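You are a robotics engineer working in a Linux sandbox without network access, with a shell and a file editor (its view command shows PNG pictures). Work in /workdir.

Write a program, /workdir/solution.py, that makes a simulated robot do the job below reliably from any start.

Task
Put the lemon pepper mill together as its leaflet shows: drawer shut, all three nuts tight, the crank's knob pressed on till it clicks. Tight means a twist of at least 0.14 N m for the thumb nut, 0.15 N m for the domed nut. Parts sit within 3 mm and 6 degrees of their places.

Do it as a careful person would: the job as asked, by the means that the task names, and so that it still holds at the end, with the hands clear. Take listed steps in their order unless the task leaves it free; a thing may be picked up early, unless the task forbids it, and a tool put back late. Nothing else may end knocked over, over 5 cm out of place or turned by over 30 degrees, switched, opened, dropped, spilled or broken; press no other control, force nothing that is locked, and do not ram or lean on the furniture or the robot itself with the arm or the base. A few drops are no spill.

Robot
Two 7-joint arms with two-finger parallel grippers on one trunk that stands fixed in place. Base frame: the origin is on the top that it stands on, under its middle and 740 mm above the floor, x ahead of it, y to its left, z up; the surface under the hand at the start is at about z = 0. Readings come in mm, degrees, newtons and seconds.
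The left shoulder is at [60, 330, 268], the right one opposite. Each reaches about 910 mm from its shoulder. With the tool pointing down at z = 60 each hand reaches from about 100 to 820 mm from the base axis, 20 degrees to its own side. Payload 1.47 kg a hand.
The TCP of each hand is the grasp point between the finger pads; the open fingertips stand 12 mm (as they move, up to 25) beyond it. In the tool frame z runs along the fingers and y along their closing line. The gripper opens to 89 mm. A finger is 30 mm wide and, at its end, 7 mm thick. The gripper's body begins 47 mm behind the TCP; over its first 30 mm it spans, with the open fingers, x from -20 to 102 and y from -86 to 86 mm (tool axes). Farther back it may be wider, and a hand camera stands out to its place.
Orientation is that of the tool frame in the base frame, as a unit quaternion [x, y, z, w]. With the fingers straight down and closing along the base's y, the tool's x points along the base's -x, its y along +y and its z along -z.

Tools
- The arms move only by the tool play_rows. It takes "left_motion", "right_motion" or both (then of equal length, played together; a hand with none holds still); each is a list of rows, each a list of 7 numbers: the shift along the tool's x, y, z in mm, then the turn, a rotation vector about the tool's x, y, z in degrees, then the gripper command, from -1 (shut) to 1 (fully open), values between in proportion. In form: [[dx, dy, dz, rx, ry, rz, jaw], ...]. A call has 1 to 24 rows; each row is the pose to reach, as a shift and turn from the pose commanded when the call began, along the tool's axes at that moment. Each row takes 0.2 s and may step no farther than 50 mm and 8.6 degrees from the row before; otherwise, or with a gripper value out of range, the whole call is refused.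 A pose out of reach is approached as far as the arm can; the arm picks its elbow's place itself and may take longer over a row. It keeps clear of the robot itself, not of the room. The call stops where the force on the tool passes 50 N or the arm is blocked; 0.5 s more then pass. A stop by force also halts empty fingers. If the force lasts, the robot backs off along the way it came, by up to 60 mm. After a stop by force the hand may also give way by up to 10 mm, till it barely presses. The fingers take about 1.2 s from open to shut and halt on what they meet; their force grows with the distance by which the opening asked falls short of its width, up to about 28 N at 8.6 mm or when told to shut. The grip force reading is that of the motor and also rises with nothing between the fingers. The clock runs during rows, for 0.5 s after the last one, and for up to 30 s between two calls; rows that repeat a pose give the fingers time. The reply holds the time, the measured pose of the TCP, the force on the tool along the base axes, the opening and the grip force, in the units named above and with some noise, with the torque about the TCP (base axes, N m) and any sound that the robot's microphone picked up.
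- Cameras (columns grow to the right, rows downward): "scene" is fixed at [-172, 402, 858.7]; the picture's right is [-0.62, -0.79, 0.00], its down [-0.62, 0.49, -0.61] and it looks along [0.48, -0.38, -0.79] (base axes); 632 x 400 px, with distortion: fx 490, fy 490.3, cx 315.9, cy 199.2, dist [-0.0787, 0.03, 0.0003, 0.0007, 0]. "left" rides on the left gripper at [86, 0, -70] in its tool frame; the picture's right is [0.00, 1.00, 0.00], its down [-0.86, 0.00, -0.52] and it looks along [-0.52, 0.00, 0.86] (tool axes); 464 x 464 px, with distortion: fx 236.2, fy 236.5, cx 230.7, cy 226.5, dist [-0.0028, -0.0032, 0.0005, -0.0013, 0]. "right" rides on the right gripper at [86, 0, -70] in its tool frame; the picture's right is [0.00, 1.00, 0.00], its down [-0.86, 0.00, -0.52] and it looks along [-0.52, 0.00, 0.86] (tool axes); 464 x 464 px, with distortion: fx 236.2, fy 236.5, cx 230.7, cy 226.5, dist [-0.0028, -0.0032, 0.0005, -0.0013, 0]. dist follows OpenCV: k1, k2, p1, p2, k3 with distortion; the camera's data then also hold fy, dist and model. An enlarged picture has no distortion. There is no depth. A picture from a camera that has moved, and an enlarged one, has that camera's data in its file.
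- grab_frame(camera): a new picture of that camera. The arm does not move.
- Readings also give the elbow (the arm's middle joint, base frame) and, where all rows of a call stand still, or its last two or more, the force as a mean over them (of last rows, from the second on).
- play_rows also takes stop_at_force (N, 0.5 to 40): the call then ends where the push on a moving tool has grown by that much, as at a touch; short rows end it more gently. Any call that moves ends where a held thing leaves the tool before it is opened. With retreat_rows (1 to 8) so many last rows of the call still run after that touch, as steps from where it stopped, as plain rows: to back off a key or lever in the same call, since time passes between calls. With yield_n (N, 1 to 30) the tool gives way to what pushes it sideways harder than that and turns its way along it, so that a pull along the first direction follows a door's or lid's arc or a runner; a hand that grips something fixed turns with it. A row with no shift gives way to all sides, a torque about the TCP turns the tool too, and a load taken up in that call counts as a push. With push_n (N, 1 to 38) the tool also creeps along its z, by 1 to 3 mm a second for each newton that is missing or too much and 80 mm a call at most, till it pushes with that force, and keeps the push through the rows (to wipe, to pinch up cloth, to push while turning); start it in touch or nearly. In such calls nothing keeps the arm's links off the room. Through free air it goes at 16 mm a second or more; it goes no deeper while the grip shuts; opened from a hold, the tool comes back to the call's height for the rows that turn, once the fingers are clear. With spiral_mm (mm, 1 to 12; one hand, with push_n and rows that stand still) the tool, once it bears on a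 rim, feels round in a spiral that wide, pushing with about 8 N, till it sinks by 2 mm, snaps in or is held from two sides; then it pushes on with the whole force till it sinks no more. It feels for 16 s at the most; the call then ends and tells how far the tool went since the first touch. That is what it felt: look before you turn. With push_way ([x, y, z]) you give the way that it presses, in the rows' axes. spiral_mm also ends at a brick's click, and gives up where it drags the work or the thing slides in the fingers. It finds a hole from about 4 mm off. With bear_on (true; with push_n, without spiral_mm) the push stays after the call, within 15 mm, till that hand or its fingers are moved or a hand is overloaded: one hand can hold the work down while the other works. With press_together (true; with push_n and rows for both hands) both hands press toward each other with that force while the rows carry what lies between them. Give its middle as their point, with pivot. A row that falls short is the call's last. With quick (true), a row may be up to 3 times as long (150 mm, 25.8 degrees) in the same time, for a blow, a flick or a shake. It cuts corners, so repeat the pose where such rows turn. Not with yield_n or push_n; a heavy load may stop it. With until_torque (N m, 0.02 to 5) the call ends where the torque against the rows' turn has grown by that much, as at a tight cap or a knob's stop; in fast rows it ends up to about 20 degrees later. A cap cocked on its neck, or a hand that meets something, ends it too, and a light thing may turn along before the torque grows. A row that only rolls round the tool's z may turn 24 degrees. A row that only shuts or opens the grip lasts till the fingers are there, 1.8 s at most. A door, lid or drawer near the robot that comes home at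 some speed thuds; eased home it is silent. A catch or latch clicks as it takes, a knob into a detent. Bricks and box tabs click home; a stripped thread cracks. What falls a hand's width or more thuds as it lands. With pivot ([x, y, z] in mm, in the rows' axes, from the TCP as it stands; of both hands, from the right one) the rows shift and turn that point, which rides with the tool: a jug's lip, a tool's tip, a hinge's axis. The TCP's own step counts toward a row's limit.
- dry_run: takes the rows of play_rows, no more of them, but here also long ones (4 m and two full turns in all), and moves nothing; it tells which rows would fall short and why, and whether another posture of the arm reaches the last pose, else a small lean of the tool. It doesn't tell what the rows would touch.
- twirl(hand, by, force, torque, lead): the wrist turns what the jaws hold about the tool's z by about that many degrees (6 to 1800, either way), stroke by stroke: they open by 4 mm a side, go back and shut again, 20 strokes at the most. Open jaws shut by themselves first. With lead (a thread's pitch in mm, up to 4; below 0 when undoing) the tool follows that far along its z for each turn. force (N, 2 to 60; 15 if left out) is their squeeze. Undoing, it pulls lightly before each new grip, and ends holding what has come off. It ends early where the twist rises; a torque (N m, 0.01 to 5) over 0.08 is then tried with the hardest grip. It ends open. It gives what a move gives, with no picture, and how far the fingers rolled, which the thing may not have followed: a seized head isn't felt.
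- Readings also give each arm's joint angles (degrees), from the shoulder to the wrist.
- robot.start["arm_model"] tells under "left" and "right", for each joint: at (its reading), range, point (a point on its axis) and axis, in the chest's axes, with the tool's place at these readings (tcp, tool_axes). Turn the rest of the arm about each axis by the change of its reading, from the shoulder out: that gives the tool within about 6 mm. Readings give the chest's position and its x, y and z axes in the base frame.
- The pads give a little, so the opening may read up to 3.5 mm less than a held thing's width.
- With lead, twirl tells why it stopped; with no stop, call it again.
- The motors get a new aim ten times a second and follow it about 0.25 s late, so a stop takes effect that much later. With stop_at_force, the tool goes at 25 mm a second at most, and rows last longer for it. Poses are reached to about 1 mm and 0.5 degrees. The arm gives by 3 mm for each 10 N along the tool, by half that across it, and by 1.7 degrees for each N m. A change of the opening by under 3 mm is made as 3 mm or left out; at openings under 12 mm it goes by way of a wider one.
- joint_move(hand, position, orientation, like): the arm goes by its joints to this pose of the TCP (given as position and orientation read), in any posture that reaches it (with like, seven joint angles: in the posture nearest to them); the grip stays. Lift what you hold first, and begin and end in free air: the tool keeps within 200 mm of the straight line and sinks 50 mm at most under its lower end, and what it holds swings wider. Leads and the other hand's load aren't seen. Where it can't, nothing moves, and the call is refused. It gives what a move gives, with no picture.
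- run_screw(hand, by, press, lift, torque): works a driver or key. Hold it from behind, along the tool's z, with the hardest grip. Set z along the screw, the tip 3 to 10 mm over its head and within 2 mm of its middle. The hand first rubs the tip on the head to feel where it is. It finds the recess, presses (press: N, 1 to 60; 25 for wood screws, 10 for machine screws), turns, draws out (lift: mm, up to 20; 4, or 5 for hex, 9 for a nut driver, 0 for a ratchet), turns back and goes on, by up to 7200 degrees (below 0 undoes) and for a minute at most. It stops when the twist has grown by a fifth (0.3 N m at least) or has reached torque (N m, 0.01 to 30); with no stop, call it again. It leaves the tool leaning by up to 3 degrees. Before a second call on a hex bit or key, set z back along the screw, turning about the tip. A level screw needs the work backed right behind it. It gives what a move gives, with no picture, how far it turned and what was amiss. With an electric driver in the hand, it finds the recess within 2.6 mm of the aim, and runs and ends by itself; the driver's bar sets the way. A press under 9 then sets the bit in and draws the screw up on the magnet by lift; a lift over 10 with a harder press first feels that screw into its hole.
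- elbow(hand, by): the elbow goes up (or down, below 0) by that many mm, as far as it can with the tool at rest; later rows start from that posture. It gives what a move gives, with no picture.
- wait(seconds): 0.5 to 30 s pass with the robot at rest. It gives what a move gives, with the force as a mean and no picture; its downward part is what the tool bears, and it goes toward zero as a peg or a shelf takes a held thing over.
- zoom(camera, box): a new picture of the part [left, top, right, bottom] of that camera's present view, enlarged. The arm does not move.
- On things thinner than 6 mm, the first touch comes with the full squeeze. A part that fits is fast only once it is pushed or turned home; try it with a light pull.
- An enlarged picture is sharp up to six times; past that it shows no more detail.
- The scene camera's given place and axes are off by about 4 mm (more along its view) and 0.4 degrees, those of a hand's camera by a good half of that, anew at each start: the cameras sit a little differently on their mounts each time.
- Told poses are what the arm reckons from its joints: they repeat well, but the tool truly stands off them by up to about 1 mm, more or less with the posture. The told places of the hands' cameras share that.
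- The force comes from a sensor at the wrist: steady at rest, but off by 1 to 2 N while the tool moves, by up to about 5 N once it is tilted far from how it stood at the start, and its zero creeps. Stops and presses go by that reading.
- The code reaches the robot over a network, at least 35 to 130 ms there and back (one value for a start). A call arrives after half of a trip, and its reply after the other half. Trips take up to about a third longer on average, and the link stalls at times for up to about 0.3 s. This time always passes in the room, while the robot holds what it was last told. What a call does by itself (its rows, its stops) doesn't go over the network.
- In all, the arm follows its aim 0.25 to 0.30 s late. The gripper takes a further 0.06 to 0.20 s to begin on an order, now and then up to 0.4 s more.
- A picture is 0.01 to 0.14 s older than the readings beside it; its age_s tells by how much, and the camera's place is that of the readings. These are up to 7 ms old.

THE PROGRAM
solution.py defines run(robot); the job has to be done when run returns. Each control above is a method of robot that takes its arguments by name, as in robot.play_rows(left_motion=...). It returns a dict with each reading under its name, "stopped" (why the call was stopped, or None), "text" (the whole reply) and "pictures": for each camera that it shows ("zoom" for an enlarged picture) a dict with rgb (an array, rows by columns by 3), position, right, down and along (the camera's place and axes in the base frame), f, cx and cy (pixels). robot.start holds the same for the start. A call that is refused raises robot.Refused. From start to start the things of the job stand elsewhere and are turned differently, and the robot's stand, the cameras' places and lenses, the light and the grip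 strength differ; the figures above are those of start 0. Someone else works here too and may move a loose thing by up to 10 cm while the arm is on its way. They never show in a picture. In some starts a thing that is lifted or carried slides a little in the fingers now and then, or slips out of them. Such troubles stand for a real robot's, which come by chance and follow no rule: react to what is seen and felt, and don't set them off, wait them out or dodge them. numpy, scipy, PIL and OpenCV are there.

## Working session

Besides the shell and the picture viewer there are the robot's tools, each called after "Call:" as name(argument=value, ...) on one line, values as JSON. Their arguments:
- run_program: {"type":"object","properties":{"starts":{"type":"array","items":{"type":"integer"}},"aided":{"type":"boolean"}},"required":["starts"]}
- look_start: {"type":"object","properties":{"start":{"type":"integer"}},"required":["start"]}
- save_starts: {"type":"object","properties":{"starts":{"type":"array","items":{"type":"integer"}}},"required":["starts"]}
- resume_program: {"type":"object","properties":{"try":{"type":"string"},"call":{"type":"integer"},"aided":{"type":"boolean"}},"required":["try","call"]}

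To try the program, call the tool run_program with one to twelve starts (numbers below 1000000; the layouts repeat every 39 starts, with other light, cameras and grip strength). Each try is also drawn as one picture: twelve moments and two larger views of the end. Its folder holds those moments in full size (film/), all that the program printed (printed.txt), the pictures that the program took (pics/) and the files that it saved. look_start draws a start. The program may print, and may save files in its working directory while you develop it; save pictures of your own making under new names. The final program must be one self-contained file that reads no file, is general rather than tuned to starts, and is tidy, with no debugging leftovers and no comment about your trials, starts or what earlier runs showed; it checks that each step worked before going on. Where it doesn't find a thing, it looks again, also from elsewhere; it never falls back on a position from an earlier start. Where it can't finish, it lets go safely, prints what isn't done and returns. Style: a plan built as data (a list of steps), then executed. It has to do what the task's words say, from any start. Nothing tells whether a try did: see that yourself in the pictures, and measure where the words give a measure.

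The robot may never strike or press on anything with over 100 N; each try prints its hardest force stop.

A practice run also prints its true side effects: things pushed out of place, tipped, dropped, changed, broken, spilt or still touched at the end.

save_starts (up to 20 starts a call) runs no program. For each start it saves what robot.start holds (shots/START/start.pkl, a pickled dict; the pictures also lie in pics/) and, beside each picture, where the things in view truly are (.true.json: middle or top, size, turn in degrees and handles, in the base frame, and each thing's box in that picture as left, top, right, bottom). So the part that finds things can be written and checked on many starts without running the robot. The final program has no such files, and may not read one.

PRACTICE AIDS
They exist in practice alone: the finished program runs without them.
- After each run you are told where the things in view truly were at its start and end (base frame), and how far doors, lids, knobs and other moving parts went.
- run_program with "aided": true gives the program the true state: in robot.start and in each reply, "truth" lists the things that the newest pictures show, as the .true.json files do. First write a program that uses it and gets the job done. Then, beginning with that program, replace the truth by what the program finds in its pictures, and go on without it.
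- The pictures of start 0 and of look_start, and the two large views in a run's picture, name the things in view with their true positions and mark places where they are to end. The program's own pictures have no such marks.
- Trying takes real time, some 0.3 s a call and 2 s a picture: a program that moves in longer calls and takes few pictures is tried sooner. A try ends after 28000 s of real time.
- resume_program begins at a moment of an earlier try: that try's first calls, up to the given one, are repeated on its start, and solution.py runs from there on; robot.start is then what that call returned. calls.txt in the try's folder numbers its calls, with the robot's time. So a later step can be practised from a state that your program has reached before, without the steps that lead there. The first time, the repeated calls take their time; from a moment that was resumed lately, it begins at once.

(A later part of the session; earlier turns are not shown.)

```bash
cd /workdir; cat src/60_bench.py
```

```text
# ---------------------------------------------------------------- room to move

TALL = 400.0
POST = [(0, 0, 52, 50), (50, 0, 32, 108), (0, 0, 32, 108), (-50, 0, 32, 108), (0, 0, 25, TALL)]


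def gap(points, discs, most=40.0):
    """The least distance of the points from the discs, up to a limit; below zero inside them."""
    points = points[points[:, 2] < discs[:, 3].max(initial=0) + most]
    reach = discs[:, 2:3] + most
    discs = discs[((discs[:, :2] + reach > points[:, :2].min(0, initial=1e6))
                   & (discs[:, :2] - reach < points[:, :2].max(0, initial=-1e6))).all(1)]
    beside = np.hypot(points[:, :1] - discs[:, 0], points[:, 1:2] - discs[:, 1]) - discs[:, 2]
    above = points[:, 2:] - discs[:, 3]
    return float(np.where((beside > 0) & (above > 0), np.hypot(beside, above), np.maximum(beside, above)).min(initial=most))


def rise_over(points, discs):
    """How far the points have to rise to pass well over the table and the discs."""
    discs = discs[discs[:, 3] < TALL]
    near = np.hypot(points[:, :1] - discs[:, 0], points[:, 1:2] - discs[:, 1]) < discs[:, 2] + 30
    return float((np.where(near, discs[:, 3], 0).max(1) - points[:, 2]).max() + 20)


@dataclass(frozen=True, eq=False)
class Grasp:
    """A hold with the tool's pose for it and the pose from which it is approached, in the part's frame."""
    hold: Hold
    tool: Pose
    above: Pose
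    cost: float


@cache
def grasps_of(kind, for_fitting=False):
    holds = [replace(kind.hold, leans=(0,))] if for_fitting else [*kind.other_holds, kind.hold]
    grasps = []
    for rank, hold, lean in [(rank, hold, lean) for rank, hold in enumerate(holds) for lean in hold.leans]:
        along, across = heading(lean)[:2]
        tips = max(hold.tips, 2 + 9 * abs(across))
        for yaw in hold.yaws:
            tool = pointing_down(*hold.at, tips, yaw, lean) @ flat(-6 * np.sign(lean), 0, -fingertip(hold.width))
            grasps.append(Grasp(hold, tool, tool @ flat(z=(tips - kind.height - 14) / along), rank / 2 + abs(lean) / 10))
    return grasps


def viewpoints(part, yaws=ANY_YAW[::2]):
    """Tool poses from which the camera looks down at a part, more or less steeply."""
    middle = part.pose.carry(part.kind.edges[:, 0].mean(0))
    return [pointing_down(*middle, yaw) @ flat(*turned([0, -slant, 0]) @ [0, 0, -distance] - CAMERA_MOUNT.at)
            for yaw, slant, distance in product(yaws, (24, 17, 10, 3), (135, 175, 220, 280))]


@dataclass(eq=False)
class Part:
    name: str
    kind: Kind
    pose: Pose = None
    fitted: bool = False           # it is in the mill
    handled: bool = False          # a hand has been at it since it was last seen at rest, so it may have fallen

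    @property
    def discs(self):
        return self.kind.discs_at(self.pose)


# ---------------------------------------------------------------- the bench

SURVEY = {"right": [(-10, 310), (20, 450), (35, 300), (45, 500), (75, 290)],
          "left": [(100, 330), (60, 300), (55, 540), (28, 470), (15, 300), (-5, 440), (-25, 300), (-35, 470), (-68, 290)]}


class Bench:
    """What is known of the table, and the moves of the hands over it. One hand works while the other is parked."""

    def __init__(self, robot, parts):
        self.robot, self.parts = robot, parts
        self.box = self.part("box")
        self.hands = [Hand(robot, side) for side in SURVEY]
        self.hand = None
        self.robot_discs = np.array(POST + [(*hand.shoulder[:2], radius, top) for hand in self.hands
                                            for radius, top in ((68, 14), (52, TALL))], float)
        self.clutter = np.zeros((0, 4))
        self.on_table = np.zeros(GRID.shape[:2], bool)
        self.kept_free = np.zeros((0, 3))
        self.helper = None
        self.surveys = 0
        self.in_doubt = False

    def part(self, name):
        return next(part for part in self.parts if part.name == name)

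    def other(self, hand):
        return self.hands[hand is self.hands[0]]

    def fitters(self):
        """The hands whose cameras are known well enough for fitting parts."""
        return [hand for hand in self.hands if hand.mount_error.any()]

    def loose_parts(self):
        return [part for part in self.parts if not part.fitted and part is not self.box]

    def obstacles(self, *without):
        discs = [part.discs for part in self.parts if part.pose and part not in without and part is not self.hand.load]
        if self.helper:
            points = self.helper.pose.carry(gripper_points(0))
            discs.append(np.insert(points, 2, 4.0, axis=1))
        return np.concatenate([self.robot_discs, self.clutter, *discs])

    def stands_on_table(self, points):
        cells = np.round((points[:, :2] - GRID[0, 0]) / CELL).astype(int)
        return (cells >= 0).all() and (cells < GRID.shape[:2]).all() and self.on_table[tuple(cells.T)].all()

    # moving through free air

    def route(self, goal):
        """Poses that lead the working hand round the robot and over all else to a goal."""
        hand, start = self.hand, self.hand.aim
        if length(goal.at - start.at) < 8 and length(turn_of(start.axes.T @ goal.axes)) < 8:
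            return [goal]
        wrists = [(pose.carry([0, 0, -WRIST_BEHIND]) - hand.shoulder)[:2] for pose in (start, goal)]
        first, last = (np.array([*wrist, pose.at[2], bearing(wrist), hand.roll_at(pose), pose.dip])
                       for wrist, pose in zip(wrists, (start, goal)))
        count = int(np.clip(np.abs((last - first) / [35, 35, 80, 8, 18, 10]).max(), 1, 18))
        poses = [start]
        for x, y, z, swing, roll, lean in np.linspace(first, last, count + 2)[1:-1]:
            inward = WRIST_BEHIND * heading(lean)[1] * heading(roll)[0]
            wrist = hand.shoulder + max(230, 220 + inward, np.hypot(x, y)) * heading(swing)
            for post in (np.zeros(3), self.other(hand).shoulder):
                if abs(wrist[1] - post[1]) < 170:
                    wrist[0] = max(wrist[0], post[0] + np.sqrt(170 ** 2 - (wrist[1] - post[1]) ** 2))
            pose = pointing_down(*wrist, bearing(wrist - hand.shoulder) - 180 - roll, lean) @ flat(z=WRIST_BEHIND)
            poses.append(pose.at_height(z))
        points, discs = hand.shape(), self.obstacles()
        heights = np.array([pose.at[2] + max(0, rise_over(pose.carry(points), discs)) for pose in poses])
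        needs = np.pad([z * (z > pose.at[2]) for z, pose in zip(heights, poses)], 1)
        heights = np.max([heights, needs[:-2], needs[2:]], axis=0)
        heights = np.minimum(np.maximum.accumulate(heights), np.maximum.accumulate(heights[::-1])[::-1])
        return [pose.at_height(z) for pose, z in zip(poses, heights)] + [goal]

    def travel(self, goal, *then):
        """Go to a goal, if the arm can do that and go on from there. Returns whether it can."""
        route = self.route(goal)
        if not self.hand.can_follow(route + list(then)):
            return False
        self.hand.move(*route)
        return True

    def go_to_best(self, choices):
        """Travel to the cheapest choice (cost, hand, poses, ...) that an arm can follow, and return it."""
        choices = sorted(choices, key=lambda choice: choice[0] + 2 * (choice[1] is not self.hand))
        for hand in dict.fromkeys(choice[1] for choice in choices):
            self.use(hand)
            for choice in [choice for choice in choices if choice[1] is hand][:25]:
                if self.travel(*choice[2]):
                    return choice
        return None

    def use(self, hand):
        """Park the working hand behind the robot and bring out this one."""
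        if hand is self.hand:
            return
        if self.hand and self.hand is not self.helper:
            self.park(self.hand)
        self.hand = hand
        if hand is not self.helper:
            for swing, distance in ((80, 380), (20, 330)):
                hand.swing(hand.around(hand.outward * swing, distance, TALL))

    def turn_to(self, part, hands):
        """Work with that one of the hands which is best placed for a part."""
        self.use(min(hands, key=lambda hand: abs(length((part.pose.at - hand.shoulder)[:2]) - 420) - 120 * (hand is self.hand)))

    def park(self, hand):
        if hand is self.hand:
            hand.move(*self.route(hand.around(hand.outward * 20, 330, TALL)))
        for swing, distance in ((80, 380), (140, 450)):
            hand.swing(hand.around(hand.outward * swing, distance, TALL))

    def clear_the_view(self):
        for hand in self.hands:
            hand.move(hand.aim.at_height(TALL))
        for hand in self.hands:
            turn = hand.outward * max(0, 20 - hand.outward * bearing(hand.aim.at - hand.shoulder))
            pivot = flat(*hand.shoulder)
            hand.move(*[pivot @ flat(yaw=share * turn) @ pivot.inverse() @ hand.aim for share in np.linspace(0.2, 1, 5)])
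        for hand in self.hands:
            self.park(hand)

    # looking

    def survey(self):
        """Pictures of the whole table from above, from other places each time."""
        shift, views = (0, 12, -8)[self.surveys % 3], {}
        self.surveys += 1
        for hand in self.hands:
            self.use(hand)
            hand.open_to(FULL_OPENING)
            views[hand] = [hand.overview() for swing, distance in SURVEY[hand.side]
                           if self.travel(hand.around(swing - hand.outward * shift, distance + 3 * shift, 350))]
            hand.table_tone = tone_of_table(views[hand])
            for view in views[hand]:
                tell_table(view, hand.table_tone)
        return views

    def find(self, views, part):
        """Look for a part in the views wherever no other one is. Returns whether it was found."""
        others = [other.discs for other in self.parts if other.pose and other is not part and not other.fitted]
        pose = find(views, part.kind, ~cells_near(np.concatenate([self.robot_discs[:1], *others]), 6))
        if pose and part is self.box and part.pose and abs(wrap(pose.yaw - part.pose.yaw)) > 90:
            pose = pose @ flat(0, 4, 0, 180)
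        if pose:
            self.update(part, pose)
        return pose is not None

    def make_out(self, part):
        """Tell from a close picture how a part has come to rest. Returns whether it is there at all."""
        upright = part.kind.upright
        size = max(np.abs(kind.contour()).max() for kind in postures(upright))
        spot = Part(part.name, replace(upright, edges=circle(0, 0, 0.7 * upright.height, size)), part.pose)
        self.turn_to(spot, self.hands)
        self.look_from(viewpoints(spot), spot)
        view = self.hand.look_at(spot.pose.carry(joined(spot.kind.edges, circle(0, 0, 0, size))), 15)
        fits = []
        for kind in postures(upright):
            edges_at = partial(self.edges_seen, replace(part, kind=kind))
            for yaw in range(0, 360, 15 if kind.righted and kind.symmetry else 360):
                fits += [(kind, *search_upright(view, kind, edges_at, spot.pose @ flat(yaw=yaw), reach)) for reach in (5, 10)]
            if best_of(fits)[2] > 0.72:
                break
        part.kind, part.pose, quality = best_of(fits)
        log('made out', part.name, postures(upright).index(part.kind), np.array([max([0] + [q for k, _, q in fits if k is kind]) for kind in postures(upright)]))  # DEV
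        note_fit(view, part, self.edges_seen(part, part.pose), part.pose, quality)  # DEV
        part.handled = quality < 0.58
        return not part.handled

    def track_down(self, views, part):
        """Look closely at the places where a part may have fallen, on the table or on the box, till it is seen."""
        others = [other.discs for other in self.parts if other.pose and other is not part and other is not self.box]
        free, on_box = ~cells_near(np.concatenate([self.robot_discs[:1], *others]), 3), cells_near(self.box.discs, 0)
        places = [(np.inf, part.kind, part.pose)] if part.pose else []
        for kind, (floor, cells) in product(postures(part.kind), ((0, ~on_box), (BOX_TOP, on_box))):
            places += [(score, kind, pose) for score, pose in sightings(views, kind, free & cells, floor)]
        while places:
            _, part.kind, part.pose = max(places, key=lambda place: place[0])
            places = [place for place in places if length(place[2].at - part.pose.at) > 6]
            with suppress(OutOfSight):
                if self.make_out(part):
                    return
        part.pose = None

    def map_table(self, views):
        known = [part.discs for part in self.parts if part.pose]
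        self.on_table, self.clutter = map_table(views, np.concatenate([self.robot_discs, *known]))

    def take_stock(self):
        """Find the box and every loose part, and map what else stands on the table."""
        if self.box.pose:
            self.turn_to(self.box, self.fitters() or self.hands)
        in_place = self.box.pose and self.still_there(self.box)
        seen_by = self.survey()
        views = sum(seen_by.values(), [])
        for part in self.loose_parts():
            part.kind, part.pose, part.handled = part.kind.upright, None, part.handled or bool(part.kind.righted)
        if not in_place and not self.find(views, self.box):
            raise Surprise("the mill box is nowhere to be seen")
        self.map_table(views)
        if not self.fitters():
            for hand in self.hands[::-1]:
                self.calibrate(hand)
                for view in seen_by[hand]:
                    view.correct(hand.mount_error)
        lost = [part for part in sorted(self.loose_parts(), key=lambda part: part.handled)
                if not self.find(views, part) or part.handled]
        self.map_table(views)
        for part in lost:
            self.track_down(views, part)
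            self.map_table(views)
            if not part.pose:
                raise Surprise(f"the {part.name} is nowhere to be seen")
        self.in_doubt = False

    def is_near(self, part, within, reach=5.0):
        """Whether a close picture shows a part within a distance of its known pose, which is then corrected."""
        known = part.pose
        with suppress(Surprise):
            if self.measure(part, reach) < within:
                return True
        self.update(part, known)
        return False

    def still_there(self, part, within=15.0):
        """Look at a part from the best place. Returns whether it is at its known pose, or nearly."""
        with suppress(OutOfSight):
            self.look_from(viewpoints(part), part)
            return self.is_near(part, within)
        return False

    def update(self, part, pose):
        """Note a part's pose. What is in the mill goes with the box."""
        if part is self.box:
            for other in self.parts:
                if other.fitted:
                    other.pose = pose @ part.pose.inverse() @ other.pose
        part.pose = pose

    def calibrate(self, hand):
        """Find how the camera sits on a hand from pictures of the box, if the hand can come over it."""
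        box = self.box.pose
        poses = [pointing_down(*box.at[:2], z, bearing(box.at - hand.shoulder) - 180 - roll) @ flat(aside)
                 for roll, z, aside in ((-110, 160, 0), (-40, 230, -20), (30, 150, 30), (110, 190, -10))]
        if not hand.reaches(*poses):
            return
        self.use(hand)
        views = [hand.look_at(box.carry(BOX.edges)) for pose in poses if self.travel(pose)]
        fits = [fit_mount(views, BOX.edges, guess) for guess in (box, box @ flat(0, 4, 0, 180))] if len(views) > 2 else []
        error, pose, quality = best_of(fits or [(None, None, 0)])
        log('calibrated', hand.side, error, pose and ps(pose), [f[2] for f in fits])  # DEV
        if quality < 0.6:
            raise Trouble("the box is not clearly seen")
        hand.mount_error, self.box.pose = error, pose

    def hidden(self, points, tool, parts):
        """Which of the points the camera cannot see from a pose of the working hand, past it and past these parts."""
        hand, camera = self.hand, tool @ CAMERA_MOUNT
        sight = points[:, None] + np.linspace(0.015, 0.85, 60)[:, None] * (camera.at - points[:, None])
        seen = camera.inverse().carry(points)
        hidden = hand.hides(tool.inverse().carry(sight)).any(1) | (np.abs(seen[:, :2]) > 0.9 * seen[:, 2:]).any(1)
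        for part in parts:
            pose = tool @ hand.held if part is hand.load else part.pose
            x, y, z = np.moveaxis(pose.inverse().carry(sight), -1, 0)[..., None]
            middle_x, middle_y, radius, top = np.array(part.kind.discs).T
            hidden |= ((np.hypot(x - middle_x, y - middle_y) < radius + 1) & (z > -1) & (z < top)).any((1, 2))
        return hidden

    def look_from(self, poses, part):
        """Bring the working hand to that of the poses which gives the best view of a part."""
        hand, discs, shape = self.hand, self.obstacles(), self.hand.shape()
        edges = part.pose.carry(part.kind.edges[::6, 0])
        points = np.concatenate([edges + 5 * heading(way) for way in range(0, 360, 90)])

        def cost(pose):
            return (hand.strain_at(pose) + length(pose.at - hand.aim.at) / 100
                    + length(pose.carry(CAMERA_MOUNT.at) - points.mean(0)) / 50
                    + 20 * self.hidden(points, pose, [hand.load] if hand.load else []).mean())

        if not self.go_to_best([(cost(pose), hand, [pose]) for pose in poses
                                if hand.reaches(pose) and gap(pose.carry(shape), discs) > 12]):
            raise OutOfSight(f"the camera cannot be brought over the {part.name}")

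    def edges_seen(self, part, pose):
        """Those edges of a part in a pose that the working hand's camera sees."""
        tool = self.hand.pose
        edges = part.kind.edges_from((pose.inverse() @ tool @ CAMERA_MOUNT).at)
        others = [other for other in self.parts if other.pose and other.name != part.name]
        hidden = self.hidden(pose.carry(edges[:, 0]), tool, others)
        return edges[~hidden] if hidden.mean() < 0.8 else edges

    def measure(self, part, reach=5.0):
        """Measure a part in a close picture. Returns how far off its known pose it is, at the most."""
        edges = self.edges_seen(part, part.pose)
        view = self.hand.look_at(part.pose.carry(edges), 6 + reach)
        pose, quality = search_upright(view, part.kind, partial(self.edges_seen, part), part.pose, reach)
        note_fit(view, part, edges, pose, quality)  # DEV
        if quality < (0.45 if part.kind.righted else 0.55):
            raise Surprise(f"the {part.name} is not where it was")
        points = part.kind.contour()
        moved = np.linalg.norm(pose.carry(points) - part.pose.carry(points), axis=1).max()
        self.update(part, pose)
        return moved

    def measure_load(self):
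        """Measure how the part in the hand lies now; it may have slid in the fingers."""
        hand, part = self.hand, self.hand.load
        guess = part.pose = hand.pose @ hand.held
        edges = self.edges_seen(part, guess)
        view = hand.look_at(guess.carry(edges), 10)
        pose, quality = search_upright(view, part.kind, partial(self.edges_seen, part), guess, 2.5)
        held = hand.held @ flat(yaw=pose.yaw - guess.yaw)
        edges = self.edges_seen(part, hand.pose @ held)
        spread = (1, 0.5, 3, 0, 3, 2 if part.kind.symmetry else 0)
        slid = best_of(fit_pose([view], [held.carry(edges)], hand.pose @ flat(aside, 0, down), spread, 2.5)
                       for aside, down in product((0, -4, 4), (0, 3, 6, 9)))
        if slid[1] > quality + 0.12 or length(pose.at - guess.at) > 1:
            pose, quality = slid[0] @ held, slid[1]
            log('SLID', (hand.pose.inverse() @ slid[0]).at, turn_of((hand.pose.inverse() @ slid[0]).axes))  # DEV
        note_fit(view, part, edges, pose, quality)  # DEV
        if quality < 0.55 or length(np.cross(pose.axes[:, 2], guess.axes[:, 2])) > 0.15:
            raise Trouble(f"the {part.name} has slipped in the fingers")
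        hand.held = hand.pose.inverse() @ pose

    # taking and putting down

    def ways_to_take(self, pose, offers, discs):
        """The choices among the offers (hand, grasp) for which there is room at a part's pose."""
        choices = []
        for hand, grasp in offers:
            tool, above, hold = pose @ grasp.tool, pose @ grasp.above, grasp.hold
            if hand.reaches(tool, above):
                room = gap(tool.carry(gripper_points(hold.width + hold.spare)), discs)
                if room > 2.5:
                    choices.append((grasp.cost + hand.strain_at(tool) + 50 / room, hand, [above, tool], grasp))
        return choices

    def take(self, part, offers):
        """Pick a part up by one of the offers (hand, grasp). Returns False if none can be used."""
        for _ in range(4):
            choice = self.go_to_best(self.ways_to_take(part.pose, offers, self.obstacles(part)))
            if choice is None:
                return False
            _, hand, _, grasp = choice
            log('take', part.name, hand.side, grasp.hold.at, 'lean %.0f' % grasp.tool.dip, 'cost %.1f' % choice[0])  # DEV
            hand.open_to(grasp.hold.width + grasp.hold.spare)
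            part.handled = True
            if self.measure(part) < 4:
                break
        hand.move(part.pose @ grasp.above)
        if hand.feel((part.pose @ grasp.tool).raised(1.5), 5):
            raise Surprise(f"the fingers met something on their way to the {part.name}")
        hand.settle(part.pose @ grasp.tool, 0.6)
        hand.open_to(0)
        if not -6 < hand.opening - grasp.hold.width < 2 or hand.opening < 1:
            raise Surprise(f"the fingers did not close on the {part.name} as they should")
        if part.kind.righted:
            part.pose = hand.pose @ grasp.tool.inverse()
        else:
            self.measure(part, 2.5)
        hand.load, hand.hold, hand.held = part, grasp.hold, hand.pose.inverse() @ part.pose
        width = hand.opening
        hand.move(hand.aim @ flat(z=-15), stride=10)
        if hand.opening < width - 2:
            raise Trouble(f"the {part.name} has slipped in the fingers")
        return True

    def let_go(self):
        hand, part, hold = self.hand, self.hand.load, self.hand.hold
        hand.open_to(hold.width + min(hold.spare, 12))
        hand.load = None
        hand.move(hand.pose @ flat(z=hold.tips - part.kind.height - 16), stride=10)

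    def put_down(self, pose):
        """Set the part in the hand on the table. Returns False if the arm cannot bring it there."""
        hand, part = self.hand, self.hand.load
        tool = pose @ hand.held.inverse()
        if not self.travel(tool.raised(60), tool):
            return False
        if hand.feel(tool.raised(16), 5, 5):
            hand.move(tool.raised(70), stride=10)
            self.clutter = np.concatenate([self.clutter, part.kind.discs_at(pose) + [0, 0, 30, 40]])
            raise Surprise(f"something stands where the {part.name} was to go")
        if not hand.feel(tool.raised(6), 4, 2) and not hand.feel(tool.raised(-8), 4, 1):
            raise Trouble(f"there is no table under the {part.name}")
        part.pose = pose
        self.let_go()
        part.handled = not self.is_near(part, 12)
        if part.handled and not self.make_out(part):
            raise Surprise(f"the {part.name} is not where it was put")
        return True

    def free_places(self, part, useful):
        """Poses on the table to which the hand can bring the part that it holds, the best first."""
        hand, discs, here = self.hand, self.obstacles(part), self.hand.pose @ self.hand.held
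        taken = cells_near(discs, 0) | cells_near(np.insert(self.kept_free, 2, 8, axis=1), 0) | ~self.on_table
        room = cv2.distanceTransform((~taken).astype(np.uint8), cv2.DIST_L2, 3) * CELL
        spots = GRID[50:200:5, 50:-50:5].reshape(-1, 2)
        places = []
        for turn in range(0, 360, 30):
            points = spots[:, None] + flat(yaw=here.yaw + turn).carry(part.kind.contour())[:, :2]
            free = room[tuple(np.round((points - GRID[0, 0]) / CELL).astype(int).T)].min(0)
            cost = 900 / np.clip(free, 1, 70) + np.linalg.norm(spots - here.at[:2], axis=1) / 40 + abs(wrap(turn)) / 60
            places += [(c, *spot, here.yaw + turn) for c, spot in zip(cost[free > 12], spots[free > 12])]
        fingers = gripper_points(hand.hold.width + hand.hold.spare)
        for _, x, y, yaw in sorted(places):
            pose = flat(x, y, 0, yaw)
            tool = pose @ hand.held.inverse()
            if hand.strain_at(tool) < 1.5 and gap(tool.carry(fingers), discs) > 8 and useful(pose):
                yield pose

    def put_aside(self, useful=lambda pose: True):
        part = self.hand.load
        if not any(self.put_down(pose) for pose, _ in zip(self.free_places(part, useful), range(20))):
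            raise Trouble(f"there is no free place for the {part.name}")

    def any_grasp(self, kind):
        return list(product(self.hands, grasps_of(kind)))

    def take_anyhow(self, part, offers):
        """Pick a part up; if others are in the way, put those aside first."""
        if self.take(part, offers):
            return
        others = [other for other in self.loose_parts() if other is not part]
        for other in sorted(others, key=lambda other: length(other.pose.at - part.pose.at))[:3]:
            if self.ways_to_take(part.pose, offers, self.obstacles(part, other)) and self.take(other, self.any_grasp(other.kind)):
                self.put_aside(lambda pose: length(pose.at - part.pose.at) > 150)
                if self.take(part, offers):
                    return
        raise Trouble(f"no hand can get at the {part.name}")

    def take_as_offered(self, part, offers):
        """Pick a part up by one of the offers; if none can be used where it is, move it to a better place first."""
        if self.take(part, offers):
            return
        self.take_anyhow(part, self.any_grasp(part.kind))
        discs = self.obstacles(part)
        self.put_aside(lambda pose: any(choice[0] - choice[3].cost < 5 for choice in self.ways_to_take(pose, offers, discs)))
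        if not self.take(part, offers):
            raise Trouble(f"the {part.name} cannot be taken in the way that is needed")

    def stand_up(self, part):
        """Set a toppled part upright, by quarter turns."""
        for _ in range(4):
            kind = part.kind
            if not kind.righted:
                return
            self.take_as_offered(part, [offer for offer in self.any_grasp(kind) if offer[1].hold in kind.other_holds])
            hand, part.kind = self.hand, kind.righted
            hand.held = hand.held @ flat(yaw=bearing(-hand.held.axes[2])) @ kind.rest @ kind.righted.rest.inverse()
            self.put_aside()
            if not self.make_out(part):
                raise Surprise(f"it is not clear how the {part.name} lies")
        raise Trouble(f"the {part.name} cannot be stood up")

    # after trouble

    def draw_back(self):
        hand = self.hand
        hand.open_to(hand.opening + 14)
        hand.move(hand.aim @ flat(z=-35), stride=8)

    def dismiss_helper(self):
        if self.helper:
            self.use(self.helper)
            self.helper = None
            self.draw_back()

    def free_hands(self):
        """Put down what is held, and draw the fingers back from anything else."""
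        hand = self.hand
        hand.rest()
        hand.aim = hand.pose
        if hand.load and hand.opening > max(1, hand.hold.width - 7):
            self.put_aside()
        else:
            self.in_doubt, hand.load = self.in_doubt or bool(hand.load), None
            self.draw_back()
        self.dismiss_helper()

    def recover(self):
        """Free the hands, and look the table over if there is doubt about it."""
        self.free_hands()
        if self.in_doubt:
            self.take_stock()
```

```bash
cd /workdir; head -c 29000 src/70_steps.py
```

```text
# ---------------------------------------------------------------- getting ready

def look_round(bench, step):
    """Take the arms out of each other's view, and find all things."""
    if bench.hand is None:
        bench.clear_the_view()
    if not all(part.pose for part in bench.parts):
        bench.take_stock()


DRAWER_SHUT = flat(0, -48, 8)
DRAWER_OUT = 85.5                  # from here on the drawer is over the ledge before the box's mouth


def pushing_pose(out, yaw):
    """The pose of the shut fingers on the drawer's knob, in the box's frame."""
    return pointing_down(0, -90 - out, 38, yaw)


@cache
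def work_space(yaw):
    """Tool poses for the work on the mill, and the points that the hand sweeps then, in the box's frame."""
    at_drawer = DRAWER_SHUT @ flat(0, -DRAWER_OUT - 10)
    tools = [(at_drawer @ pointing_down(*DRAWER.hold.at, 30, yaw), 70), (pointing_down(0, -68, 38, yaw), 70),
             (pushing_pose(50, yaw), 0)]
    points = [tool.carry(gripper_points(opening))[::3] for tool, opening in tools]
    points += [BOX.contour(), at_drawer.carry(DRAWER.contour())]
    points += [circle(x, 0, z, radius, 24)[:, 0] for x in (-62, 72) for z, radius in ((90, 32), (130, 66), (160, 110))]
    return [tool for tool, _ in tools], np.concatenate(points)


def site_cost(bench, site, yaw):
    """What it costs to build the mill at a site, and the parts that are in the way there."""
    tools, space = work_space(yaw)
    tools, space, studs = [site @ tool for tool in tools], site.carry(space), site.carry([[-62, 0, 0], [72, 0, 0]])
    workers = [hand for hand in bench.hands if all(hand.strain_at(tool) < 1.5 for tool in tools)
               and all(245 < length((stud - hand.shoulder)[:2]) < 640 for stud in studs)
               and 330 < length((site.at - bench.other(hand).shoulder)[:2]) < 870]
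    if (not workers or not bench.stands_on_table(site.carry(BOX.contour(5)))
            or gap(space, bench.robot_discs) < 20 or gap(space, bench.clutter) < 10):
        return np.inf, []
    in_way = [part for part in bench.loose_parts()
              if gap(site.carry(BOX.contour(20)) if part.kind is DRAWER else space, part.discs) < 6]
    mill = np.concatenate([BOX.discs_at(site), [(*site.at[:2], 30, 160)]])
    for part in bench.loose_parts():
        if part not in in_way and gap(part.pose.carry(part.kind.contour()), mill, 80) < 80:
            discs = np.concatenate([mill, bench.robot_discs, bench.clutter])
            if not any(bench.ways_to_take(part.pose, [offer], discs) for offer in bench.any_grasp(part.kind)):
                in_way.append(part)
    return 3.0 * len(in_way), in_way


def choose_site(bench):
    """The pose for the box that needs the least moving, the tool's yaw at the drawer, and the parts in the way."""
    box = bench.box.pose
    sites = [(0.0, box)] + sorted(
        ((4 + np.hypot(x, y) / 100 + abs(turn) / 180, flat(box.at[0] + x, box.at[1] + y, 0, box.yaw + turn))
         for x, y, turn in product(range(-120, 121, 30), range(-180, 181, 30), range(-180, 180, 15))),
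        key=lambda site: site[0])
    grasps = [(hand, grasp) for _, hand, _, grasp in
              bench.ways_to_take(box, bench.any_grasp(BOX), np.concatenate([bench.robot_discs, bench.clutter]))]
    stuck = [part for part in bench.loose_parts() if not any(
        bench.ways_to_take(part.pose, [offer], bench.obstacles(part)) for offer in bench.any_grasp(part.kind))]
    best = (np.inf,)
    for (effort, site), yaw in product(sites, DRAWER.hold.yaws):
        if effort >= best[0]:
            break
        offers = [(hand, grasp) for hand, grasp in grasps if hand.strain_at(site @ grasp.tool) < 1.6]
        if offers or site is box:
            cost, in_way = site_cost(bench, site, yaw)
            if effort + cost < best[0] and not set(in_way) & set(stuck):
                best = (effort + cost, site, yaw, in_way, offers)
    if len(best) == 1:
        raise Trouble("there is no room to build the mill")
    return best[1:]


def make_room(bench, step):
    """Clear the space before the box's mouth, and move or turn the box if that is needed."""
    site, yaw, in_way, offers = choose_site(bench)
    log('site', ps(site), 'from', ps(bench.box.pose), yaw, [p.name for p in in_way])  # DEV
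    stays = site is bench.box.pose
    space = work_space(yaw)[1]
    bench.kept_free = np.concatenate([site.carry(space[space[:, 2] < 110]), site.carry(np.array(BOX.discs)[:, :3])])
    for part in in_way:
        bench.take_anyhow(part, bench.any_grasp(part.kind))
        bench.put_aside()
    if not stays:
        bench.take_anyhow(bench.box, offers)
        if not bench.put_down(site):
            raise Trouble("the box cannot be brought to its place")


# ---------------------------------------------------------------- fitting the parts

def turns_on_seat(bench, kind, seat):
    """The turns in which a part may go on its seat, each with a cost. The crank is to point where it can be held."""
    if kind is not CRANK:
        return dict.fromkeys(range(0, 360, int(kind.symmetry) or 15), 0.0)
    return {turn: min([50.0] + [choice[0] for choice in crank_holds(bench, seat @ flat(yaw=turn))]) for turn in range(0, 360, 90)}


def seats_for(bench, hand, part, held, seat, turns, rise):
    """The choices for bringing a held part to a seat in one of the turns."""
    hold, discs = part.kind.hold, bench.obstacles(part)
    for turn, cost in turns.items():
        tool = seat @ flat(yaw=turn) @ held.inverse()
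        if hand.reaches(tool, tool.raised(rise)):
            room = gap(tool.raised(4).carry(gripper_points(hold.width + 12)), discs)
            if room > 4:
                yield cost + hand.strain_at(tool) + 30 / room, hand, [tool.raised(rise), tool], turn


def bring(bench, part, base, seat, rise):
    """Fetch a part and hold it over its seat on a base part. Returns the seat, turned as the part is to go on."""
    bench.stand_up(part)
    turns = turns_on_seat(bench, part.kind, base.pose @ seat)
    offers = [(hand, grasp) for hand, grasp in product(bench.fitters(), grasps_of(part.kind, True))
              if any(seats_for(bench, hand, part, grasp.tool.inverse(), base.pose @ seat, turns, rise))]
    if not offers:
        raise Trouble(f"no hand can bring the {part.name} to its place")
    bench.take_as_offered(part, offers)
    hand = bench.hand
    choice = bench.go_to_best(seats_for(bench, hand, part, hand.held, base.pose @ seat, turns, rise))
    if choice is None:
        raise Trouble(f"the arm cannot bring the {part.name} to its place")
    for thing in dict.fromkeys([bench.box, base]):
        bench.look_from([hand.aim, *viewpoints(thing, [hand.aim.yaw])], thing)
        bench.measure(thing, 3.0 if thing is bench.box else 2.0)
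    hand.move(*bench.route(choice[2][0]))
    bench.measure_load()
    return seat @ flat(yaw=choice[3])


def slide_in(bench, step):
    """Lay the drawer on the ledge before the box's mouth and slide it in as far as the fingers can go."""
    part = bench.part(step.part)
    bring(bench, part, bench.box, DRAWER_SHUT @ flat(0, -DRAWER_OUT - 10), 110)
    hand, shut = bench.hand, bench.box.pose @ DRAWER_SHUT

    def tool(out, z):
        return shut @ flat(0, -out, z) @ hand.held.inverse()

    if hand.feel(tool(DRAWER_OUT + 10, 2.5)):
        raise Surprise("something is in the way before the box")
    hand.settle(tool(DRAWER_OUT, 2.5))
    landed = hand.feel(tool(DRAWER_OUT, -4), 3, 0.4)
    z = (shut.inverse() @ hand.pose @ hand.held).at[2] + 0.9
    if landed:
        hand.settle(tool(DRAWER_OUT, z))
    if not landed or hand.feel(tool(DRAWER_OUT - 8, z), 3, 0.5) or hand.feel(tool(39, z - 0.3), 4, 2):
        hand.move(tool(DRAWER_OUT + 10, z), stride=4)
        raise Trouble("the drawer does not go into the box's mouth")
    part.pose, part.fitted = shut @ flat(0, -39), True
    bench.let_go()


def push_shut(bench, step):
    """Push the drawer home with the shut fingers."""
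    part, box, discs = bench.part(step.part), bench.box, bench.obstacles()
    choices = [(hand.strain_at(tool), hand, [tool.raised(50), tool], yaw)
               for hand, yaw in product(bench.hands, DRAWER.hold.yaws) for tool in [box.pose @ pushing_pose(50, yaw)]
               if hand.reaches(tool, box.pose @ pushing_pose(0, yaw)) and gap(tool.carry(gripper_points(0)), discs) > 4]
    choice = bench.go_to_best(choices)
    if choice is None:
        raise Trouble("no hand can get before the drawer")
    hand, yaw = bench.hand, choice[3]
    hand.open_to(0)
    if hand.feel(box.pose @ pushing_pose(50, yaw)):
        raise Surprise("something is in the way before the drawer")
    met = hand.feel(box.pose @ pushing_pose(4, yaw), 4, 2) or hand.feel(box.pose @ pushing_pose(-5, yaw), 3, 0.5)
    end = hand.pose
    hand.move(hand.aim.shifted(box.pose.axes @ [0, -10, 0]), stride=5)
    bench.look_from(viewpoints(box, [hand.aim.yaw]), box)
    bench.measure(box)
    out = pushing_pose(0, yaw).at[1] - box.pose.inverse().carry(end.at)[1]
    log('drawer out', out, met)  # DEV
    if not met or abs(out + 2) > 2.5:
        raise Trouble("the drawer is not shut")
    part.pose = box.pose @ DRAWER_SHUT


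def set_on(bench, step):
    """Lower a part onto its seat. If it is caught on the way, aim anew, and then feel round for the hole."""
    part, base = bench.part(step.part), bench.part(step.base)
    if part.fitted:
        return
    seat = bring(bench, part, base, step.seat, step.mouth + 45)
    hand, seat = bench.hand, base.pose @ seat
    seat = flat(*seat.carry([0, 0, step.mouth]) - step.mouth * UP, seat.yaw)

    def tool(z):
        return seat.raised(z) @ hand.held.inverse()

    def height():
        return (hand.pose @ hand.held).at[2] - seat.at[2]

    hand.move(tool(step.mouth + 10))
    hand.settle(tool(step.mouth + 2.5))
    met = hand.feel(tool(step.mouth - 4), 3.5, 0.7)
    for attempt in range(5):
        met = met or hand.feel(hand.aim.at_height(tool(-5).at[2]), 3.5, 1.5 if step.mouth > 15 else 0.7)
        log('height', height(), met)  # DEV
        if met and height() > 1.5:
            bench.measure_load()
        if not met or height() < 1.5:
            break
        if attempt:
            hand.play([hand.aim] * 3, push_n=3, spiral_mm=3)
        else:
            hand.move(hand.aim.raised(2.5))
            hand.settle(tool(height()))
        met = height() < 1.5
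    if not met or not -5 < height() < 1.5:
        hand.move(hand.aim.at_height(tool(step.mouth + 15).at[2]), stride=4)
        raise Trouble(f"the {part.name} does not go onto its seat")
    part.pose, part.fitted = flat(*(hand.pose @ hand.held).at[:2], seat.at[2], seat.yaw), True
    bench.let_go()


def check_seat(bench, step):
    """See that a part has stayed where it was set."""
    part = bench.part(step.part)
    if not bench.is_near(part, 3, 3.0) and not bench.still_there(part, 4):
        part.fitted = False
        raise Surprise(f"the {part.name} does not sit in its place")


def fit_crank(bench):
    """Measure the crank on the shaft from both of its sides. Returns whether it is about where it was."""
    crank, hand, views, edges = bench.part("crank"), bench.hand, [], []
    on_top = [part for part in (bench.part("domed nut"), bench.part("knob")) if part.fitted]
    yaws = [crank.pose.yaw + turn for turn in range(0, 360, 45)]
    for side in (-50, 50):
        bench.look_from([pose.shifted(side * crank.pose.axes[:, 1]) for pose in viewpoints(crank, yaws)], crank)
        edges.append(CRANK.edges[~bench.hidden(crank.pose.carry(CRANK.edges[:, 0]), hand.pose, on_top)])
        views.append(hand.look_at(crank.pose.carry(CRANK.edges)))
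        yaws = [hand.aim.yaw]
    pose, quality = best_of(fit_pose(views, edges, crank.pose @ flat(yaw=turn), (1, 1, 0.5, 0, 4, 4), 5.0) for turn in (0, -6, 6))
    note_fit(views[1], crank, edges[1], pose, quality)  # DEV
    if quality > 0.55:
        crank.pose = pose
    return quality > 0.55


def measure_crank(bench, step):
    """Measure which way the crank on the shaft points and how far it droops."""
    if fit_crank(bench):
        return
    crank = bench.part("crank")
    sweep = Part(crank.name, replace(CRANK, edges=circle(0, 0, 10, 82, 72)), flat(*crank.pose.at))
    bench.look_from(viewpoints(sweep), sweep)
    view = bench.hand.look_at(sweep.pose.carry(sweep.kind.edges))
    arm = CRANK.edges[CRANK.edges[:, 0, 0] > 20]
    turn = best_of(fit_pose([view], [arm], sweep.pose @ flat(yaw=turn) @ pitched(3), (1, 1, 0, 0, 2, 6), 6.0)
                   for turn in range(0, 360, 6))[0].yaw
    crank.pose = sweep.pose @ flat(yaw=turn) @ pitched(3)
    if not fit_crank(bench):
        raise Surprise("the crank is not seen on the shaft")


# ---------------------------------------------------------------- turning the nuts

STROKE = 65.0                      # a nut is turned this far to either side
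THREAD_PITCH = 1.0


def reach_round(bench, nut, hands):
    """Bring open fingers round a nut, with room for strokes to both sides. Returns the middle pose of a stroke."""
    hold, discs = nut.kind.hold, bench.obstacles(nut)
    choices = []
    for hand, yaw in product(hands, ANY_YAW):
        middle = pointing_down(*nut.pose.at + (hold.tips + fingertip(hold.width)) * UP, bench.box.pose.yaw + yaw)
        sweep = [middle @ flat(yaw=turn) for turn in np.linspace(-STROKE, STROKE, 9)]
        if hand.reaches(*sweep) and abs(hand.roll_at(middle)) < MOST_ROLL - STROKE:
            room = min(gap(pose.raised(8).carry(gripper_points(hold.width + 8)), discs) for pose in sweep)
            if room > 0:
                choices.append((hand.strain_at(middle) + 20 / (room + 1), hand, [middle.raised(32), sweep[0], middle, sweep[-1]]))
    choice = bench.go_to_best(choices)
    if choice is None:
        raise Trouble(f"no hand can turn the {nut.name}")
    hand, middle = bench.hand, choice[2][2]
    hand.open_to(hold.width + 8)
    bench.measure(nut, 3.0)
    middle = pointing_down(*nut.pose.at[:2], middle.at[2], middle.yaw)
    hand.move(middle.raised(20))
    if hand.feel(middle.raised(1.5)):
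        raise Trouble(f"the fingers met something on their way to the {nut.name}")
    hand.settle(middle)
    return middle


def grip(hand, nut):
    hand.open_to(0)
    if abs(hand.opening - nut.kind.hold.width + 2) > 4:
        raise Trouble(f"the fingers did not close on the {nut.name} as they should")


def stroke(hand, nut, start, end, turn=13):
    """Grip a nut in one pose and turn it to another. Returns whether it began to resist."""
    hand.move(start, turn=23)
    grip(hand, nut)
    free = hand.follow([end], turn=turn, until_torque=0.07)
    if not free and "torque" not in hand.stopped:
        raise Trouble(f"turning the {nut.name} was stopped: {hand.stopped}")
    hand.open_to(nut.kind.hold.width + 8)
    return not free


def wrench(hand, nut, start):
    """Grip a nut and turn it in small steps, also where the fingers slide round it. Returns the torque that it held."""
    hand.move(start, turn=23)
    idle, torques = hand.twist(), []
    grip(hand, nut)
    for turn in np.arange(6.5, 92, 6.5):
        hand.follow([start @ flat(yaw=turn)], turn=3.3)
        torques.append(hand.torque[2] - idle)
    log('wrench', nut.name, np.array(torques), '%.2f' % idle)  # DEV
    hand.open_to(nut.kind.hold.width + 8)
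    return max(torques)


def tighten(bench, step):
    """Run a nut down in quick strokes till it is snug, then in slow ones till it holds well over its torque thrice."""
    nut, seat = bench.part(step.part), bench.part(step.base).pose @ step.seat
    middle = reach_round(bench, nut, [hand for hand in bench.fitters() if hand is not bench.helper])
    hand, held = bench.hand, [0.0]
    for _ in range(40):
        start, sink = middle @ flat(yaw=-STROKE), min(2 * STROKE / 360 * THREAD_PITCH, nut.pose.at[2] - seat.at[2])
        snug = held[-1] > 0.1 or stroke(hand, nut, start, middle @ flat(0, 0, sink, STROKE))
        held.append(wrench(hand, nut, start) if snug else 0.0)
        if min(held[-3:]) > 1.5 * step.torque:
            break
        middle, nut.pose = middle.raised(-sink), nut.pose.raised(-sink)
    else:
        raise Trouble(f"the {nut.name} does not come tight")
    hand.move(hand.aim.raised(32), stride=10)
    nut.pose = nut.pose.at_height(seat.at[2])
    if not bench.is_near(nut, 3, 3.0) and not bench.still_there(nut, 4):
        raise Surprise(f"the {nut.name} is not down on its seat")


CRANK_LEVEL = 126.0                # the height of the crank's underside on the shaft


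def crank_holds(bench, pose):
    """The choices for taking the end of the crank in a pose from the side, out of the way of the other hand."""
    discs = bench.obstacles(bench.part("crank"))
    for hand, aside in product(bench.hands, range(-45, 46, 15)):
        tool = pointing_down(*pose.carry([72, 0, 6]), pose.yaw + 180 + aside, 60) @ flat(z=10 - fingertip(20))
        outside, turner = tool @ flat(z=-40), bench.other(hand)
        askew, distance = abs(wrap(tool.yaw - bearing(pose.at - hand.shoulder))), length((pose.at - turner.shoulder)[:2])
        if turner in bench.fitters() and 245 < distance < 660 and askew < 80 and hand.reaches(tool, outside):
            room = min(gap(end.carry(gripper_points(36)), discs) for end in (tool, outside))
            if room > 2:
                yield hand.strain_at(tool) + 20 / room + abs(aside) / 45 + abs(distance - 420) / 100, hand, [outside, tool]


def hold_crank(bench, step):
    """Hold the crank level by its end, so that the shaft cannot turn with its nut."""
    crank = bench.part("crank")
    bench.turn_to(crank, bench.fitters())
    measure_crank(bench, step)
    choice = bench.go_to_best(crank_holds(bench, crank.pose))
    if choice is None:
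        raise Trouble("no hand can get at the crank's end")
    hand = bench.hand
    hand.open_to(36)
    if hand.feel(choice[2][1]):
        raise Trouble("the fingers met something on their way to the crank")
    hand.open_to(0)
    log('crank held', hand.side, hand.opening, hand.force, 'cost %.1f' % choice[0])  # DEV
    if abs(hand.opening - 19) > 4:
        raise Trouble("the fingers did not close on the crank as they should")
    hand.move(flat(*crank.pose.at[:2], CRANK_LEVEL, crank.pose.yaw) @ crank.pose.inverse() @ hand.aim, stride=2, turn=2)
    bench.helper = hand


def free_crank(bench, step):
    bench.dismiss_helper()


def turn_crank(bench, step):
    """Turn the shaft by its nut, the way that tightens, till the crank stands as the leaflet shows it."""
    nut, crank = bench.part(step.part), bench.part("crank")
    bench.turn_to(nut, bench.fitters())
    for _ in range(5):
        measure_crank(bench, step)
        left = (crank.pose.yaw - bench.box.pose.yaw + 20) % 360 - 20
        if abs(left) < 15:
            return
        middle = reach_round(bench, nut, [bench.hand])
        count = int(np.ceil(abs(left) / 2 / STROKE))
        for _ in range(count):
            stroke(bench.hand, nut, middle @ flat(yaw=-left / count / 2), middle @ flat(yaw=left / count / 2), 8)
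        bench.hand.move(bench.hand.aim.raised(32), stride=10)
        crank.pose = flat(*crank.pose.at, bench.box.pose.yaw) @ pitched(crank.pose.dip)
    raise Trouble("the crank does not come round")


# ---------------------------------------------------------------- the knob

def press_on(bench, step):
    """Press on the knob with the shut fingers till it clicks."""
    knob, discs = bench.part(step.part), bench.obstacles(bench.part(step.part))
    tools = [pointing_down(*knob.pose.carry([0, 0, KNOB.height + fingertip(0)]), bench.box.pose.yaw + yaw) for yaw in (0, 180)]
    choice = bench.go_to_best([(hand.strain_at(tool), hand, [tool.raised(15), tool]) for hand, tool in product(bench.hands, tools)
                               if hand.reaches(tool) and gap(tool.carry(gripper_points(0)), discs) > 8])
    if choice is None:
        raise Trouble("no hand can get over the knob")
    hand, above = bench.hand, choice[2][0]
    hand.open_to(0)
    clicked = False
    if hand.feel(above.raised(-25), 3, 1):
        for force in (10, 18, 22, 26, 30):
            hand.play([hand.aim] * 7, push_n=force)
            clicked = "snap" in hand.text or "click" in hand.text
            if clicked:
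                break
    hand.move(above, stride=4)
    if not clicked:
        raise Trouble("the knob has not clicked")


def true_crank(bench, step):
    """Bring the crank by its knob to be level and right along the box; that also shows that the knob is fast."""
    knob, crank, box, hold = bench.part(step.part), bench.part("crank"), bench.box, KNOB.hold
    if not bench.still_there(box):
        raise Surprise("the box is not where it was")
    for _ in range(3):
        measure_crank(bench, step)
        knob.pose, level = crank.pose @ step.seat, flat(*crank.pose.at[:2], CRANK_LEVEL, box.pose.yaw + 1.2)
        lift = step.seat.at[0] * np.sin(np.radians(crank.pose.dip))
        if abs(crank.pose.dip) < 1.5 and abs(wrap(crank.pose.yaw - level.yaw)) < 1.5:
            return
        upright = flat(*knob.pose.carry([0, 0, 22]) - 22 * UP, knob.pose.yaw)
        choice = bench.go_to_best(bench.ways_to_take(upright, [(bench.hand, grasp) for grasp in grasps_of(KNOB, True)[::12]],
                                                     bench.obstacles(knob, crank)))
        if choice is None:
            raise Trouble("no hand can get at the knob")
        hand, (above, tool) = bench.hand, choice[2]
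        hand.open_to(hold.width + hold.spare)
        if hand.feel(tool):
            raise Trouble("the fingers met something on their way to the knob")
        hand.open_to(0)
        hand.feel(level.raised(min(1, lift / 2)) @ step.seat @ upright.inverse() @ tool, 6, 0.7)
        hand.open_to(hold.width + hold.spare)
        hand.move(above.raised(lift), stride=10)
    if abs(crank.pose.dip) > 5:
        raise Trouble("the crank droops")


def stand_back(bench, step):
    """Put down what is still held, and take the hands away from the work."""
    bench.free_hands()
    hand = bench.hand
    hand.move(*bench.route(hand.around(hand.outward * 20, 330, TALL)))
```

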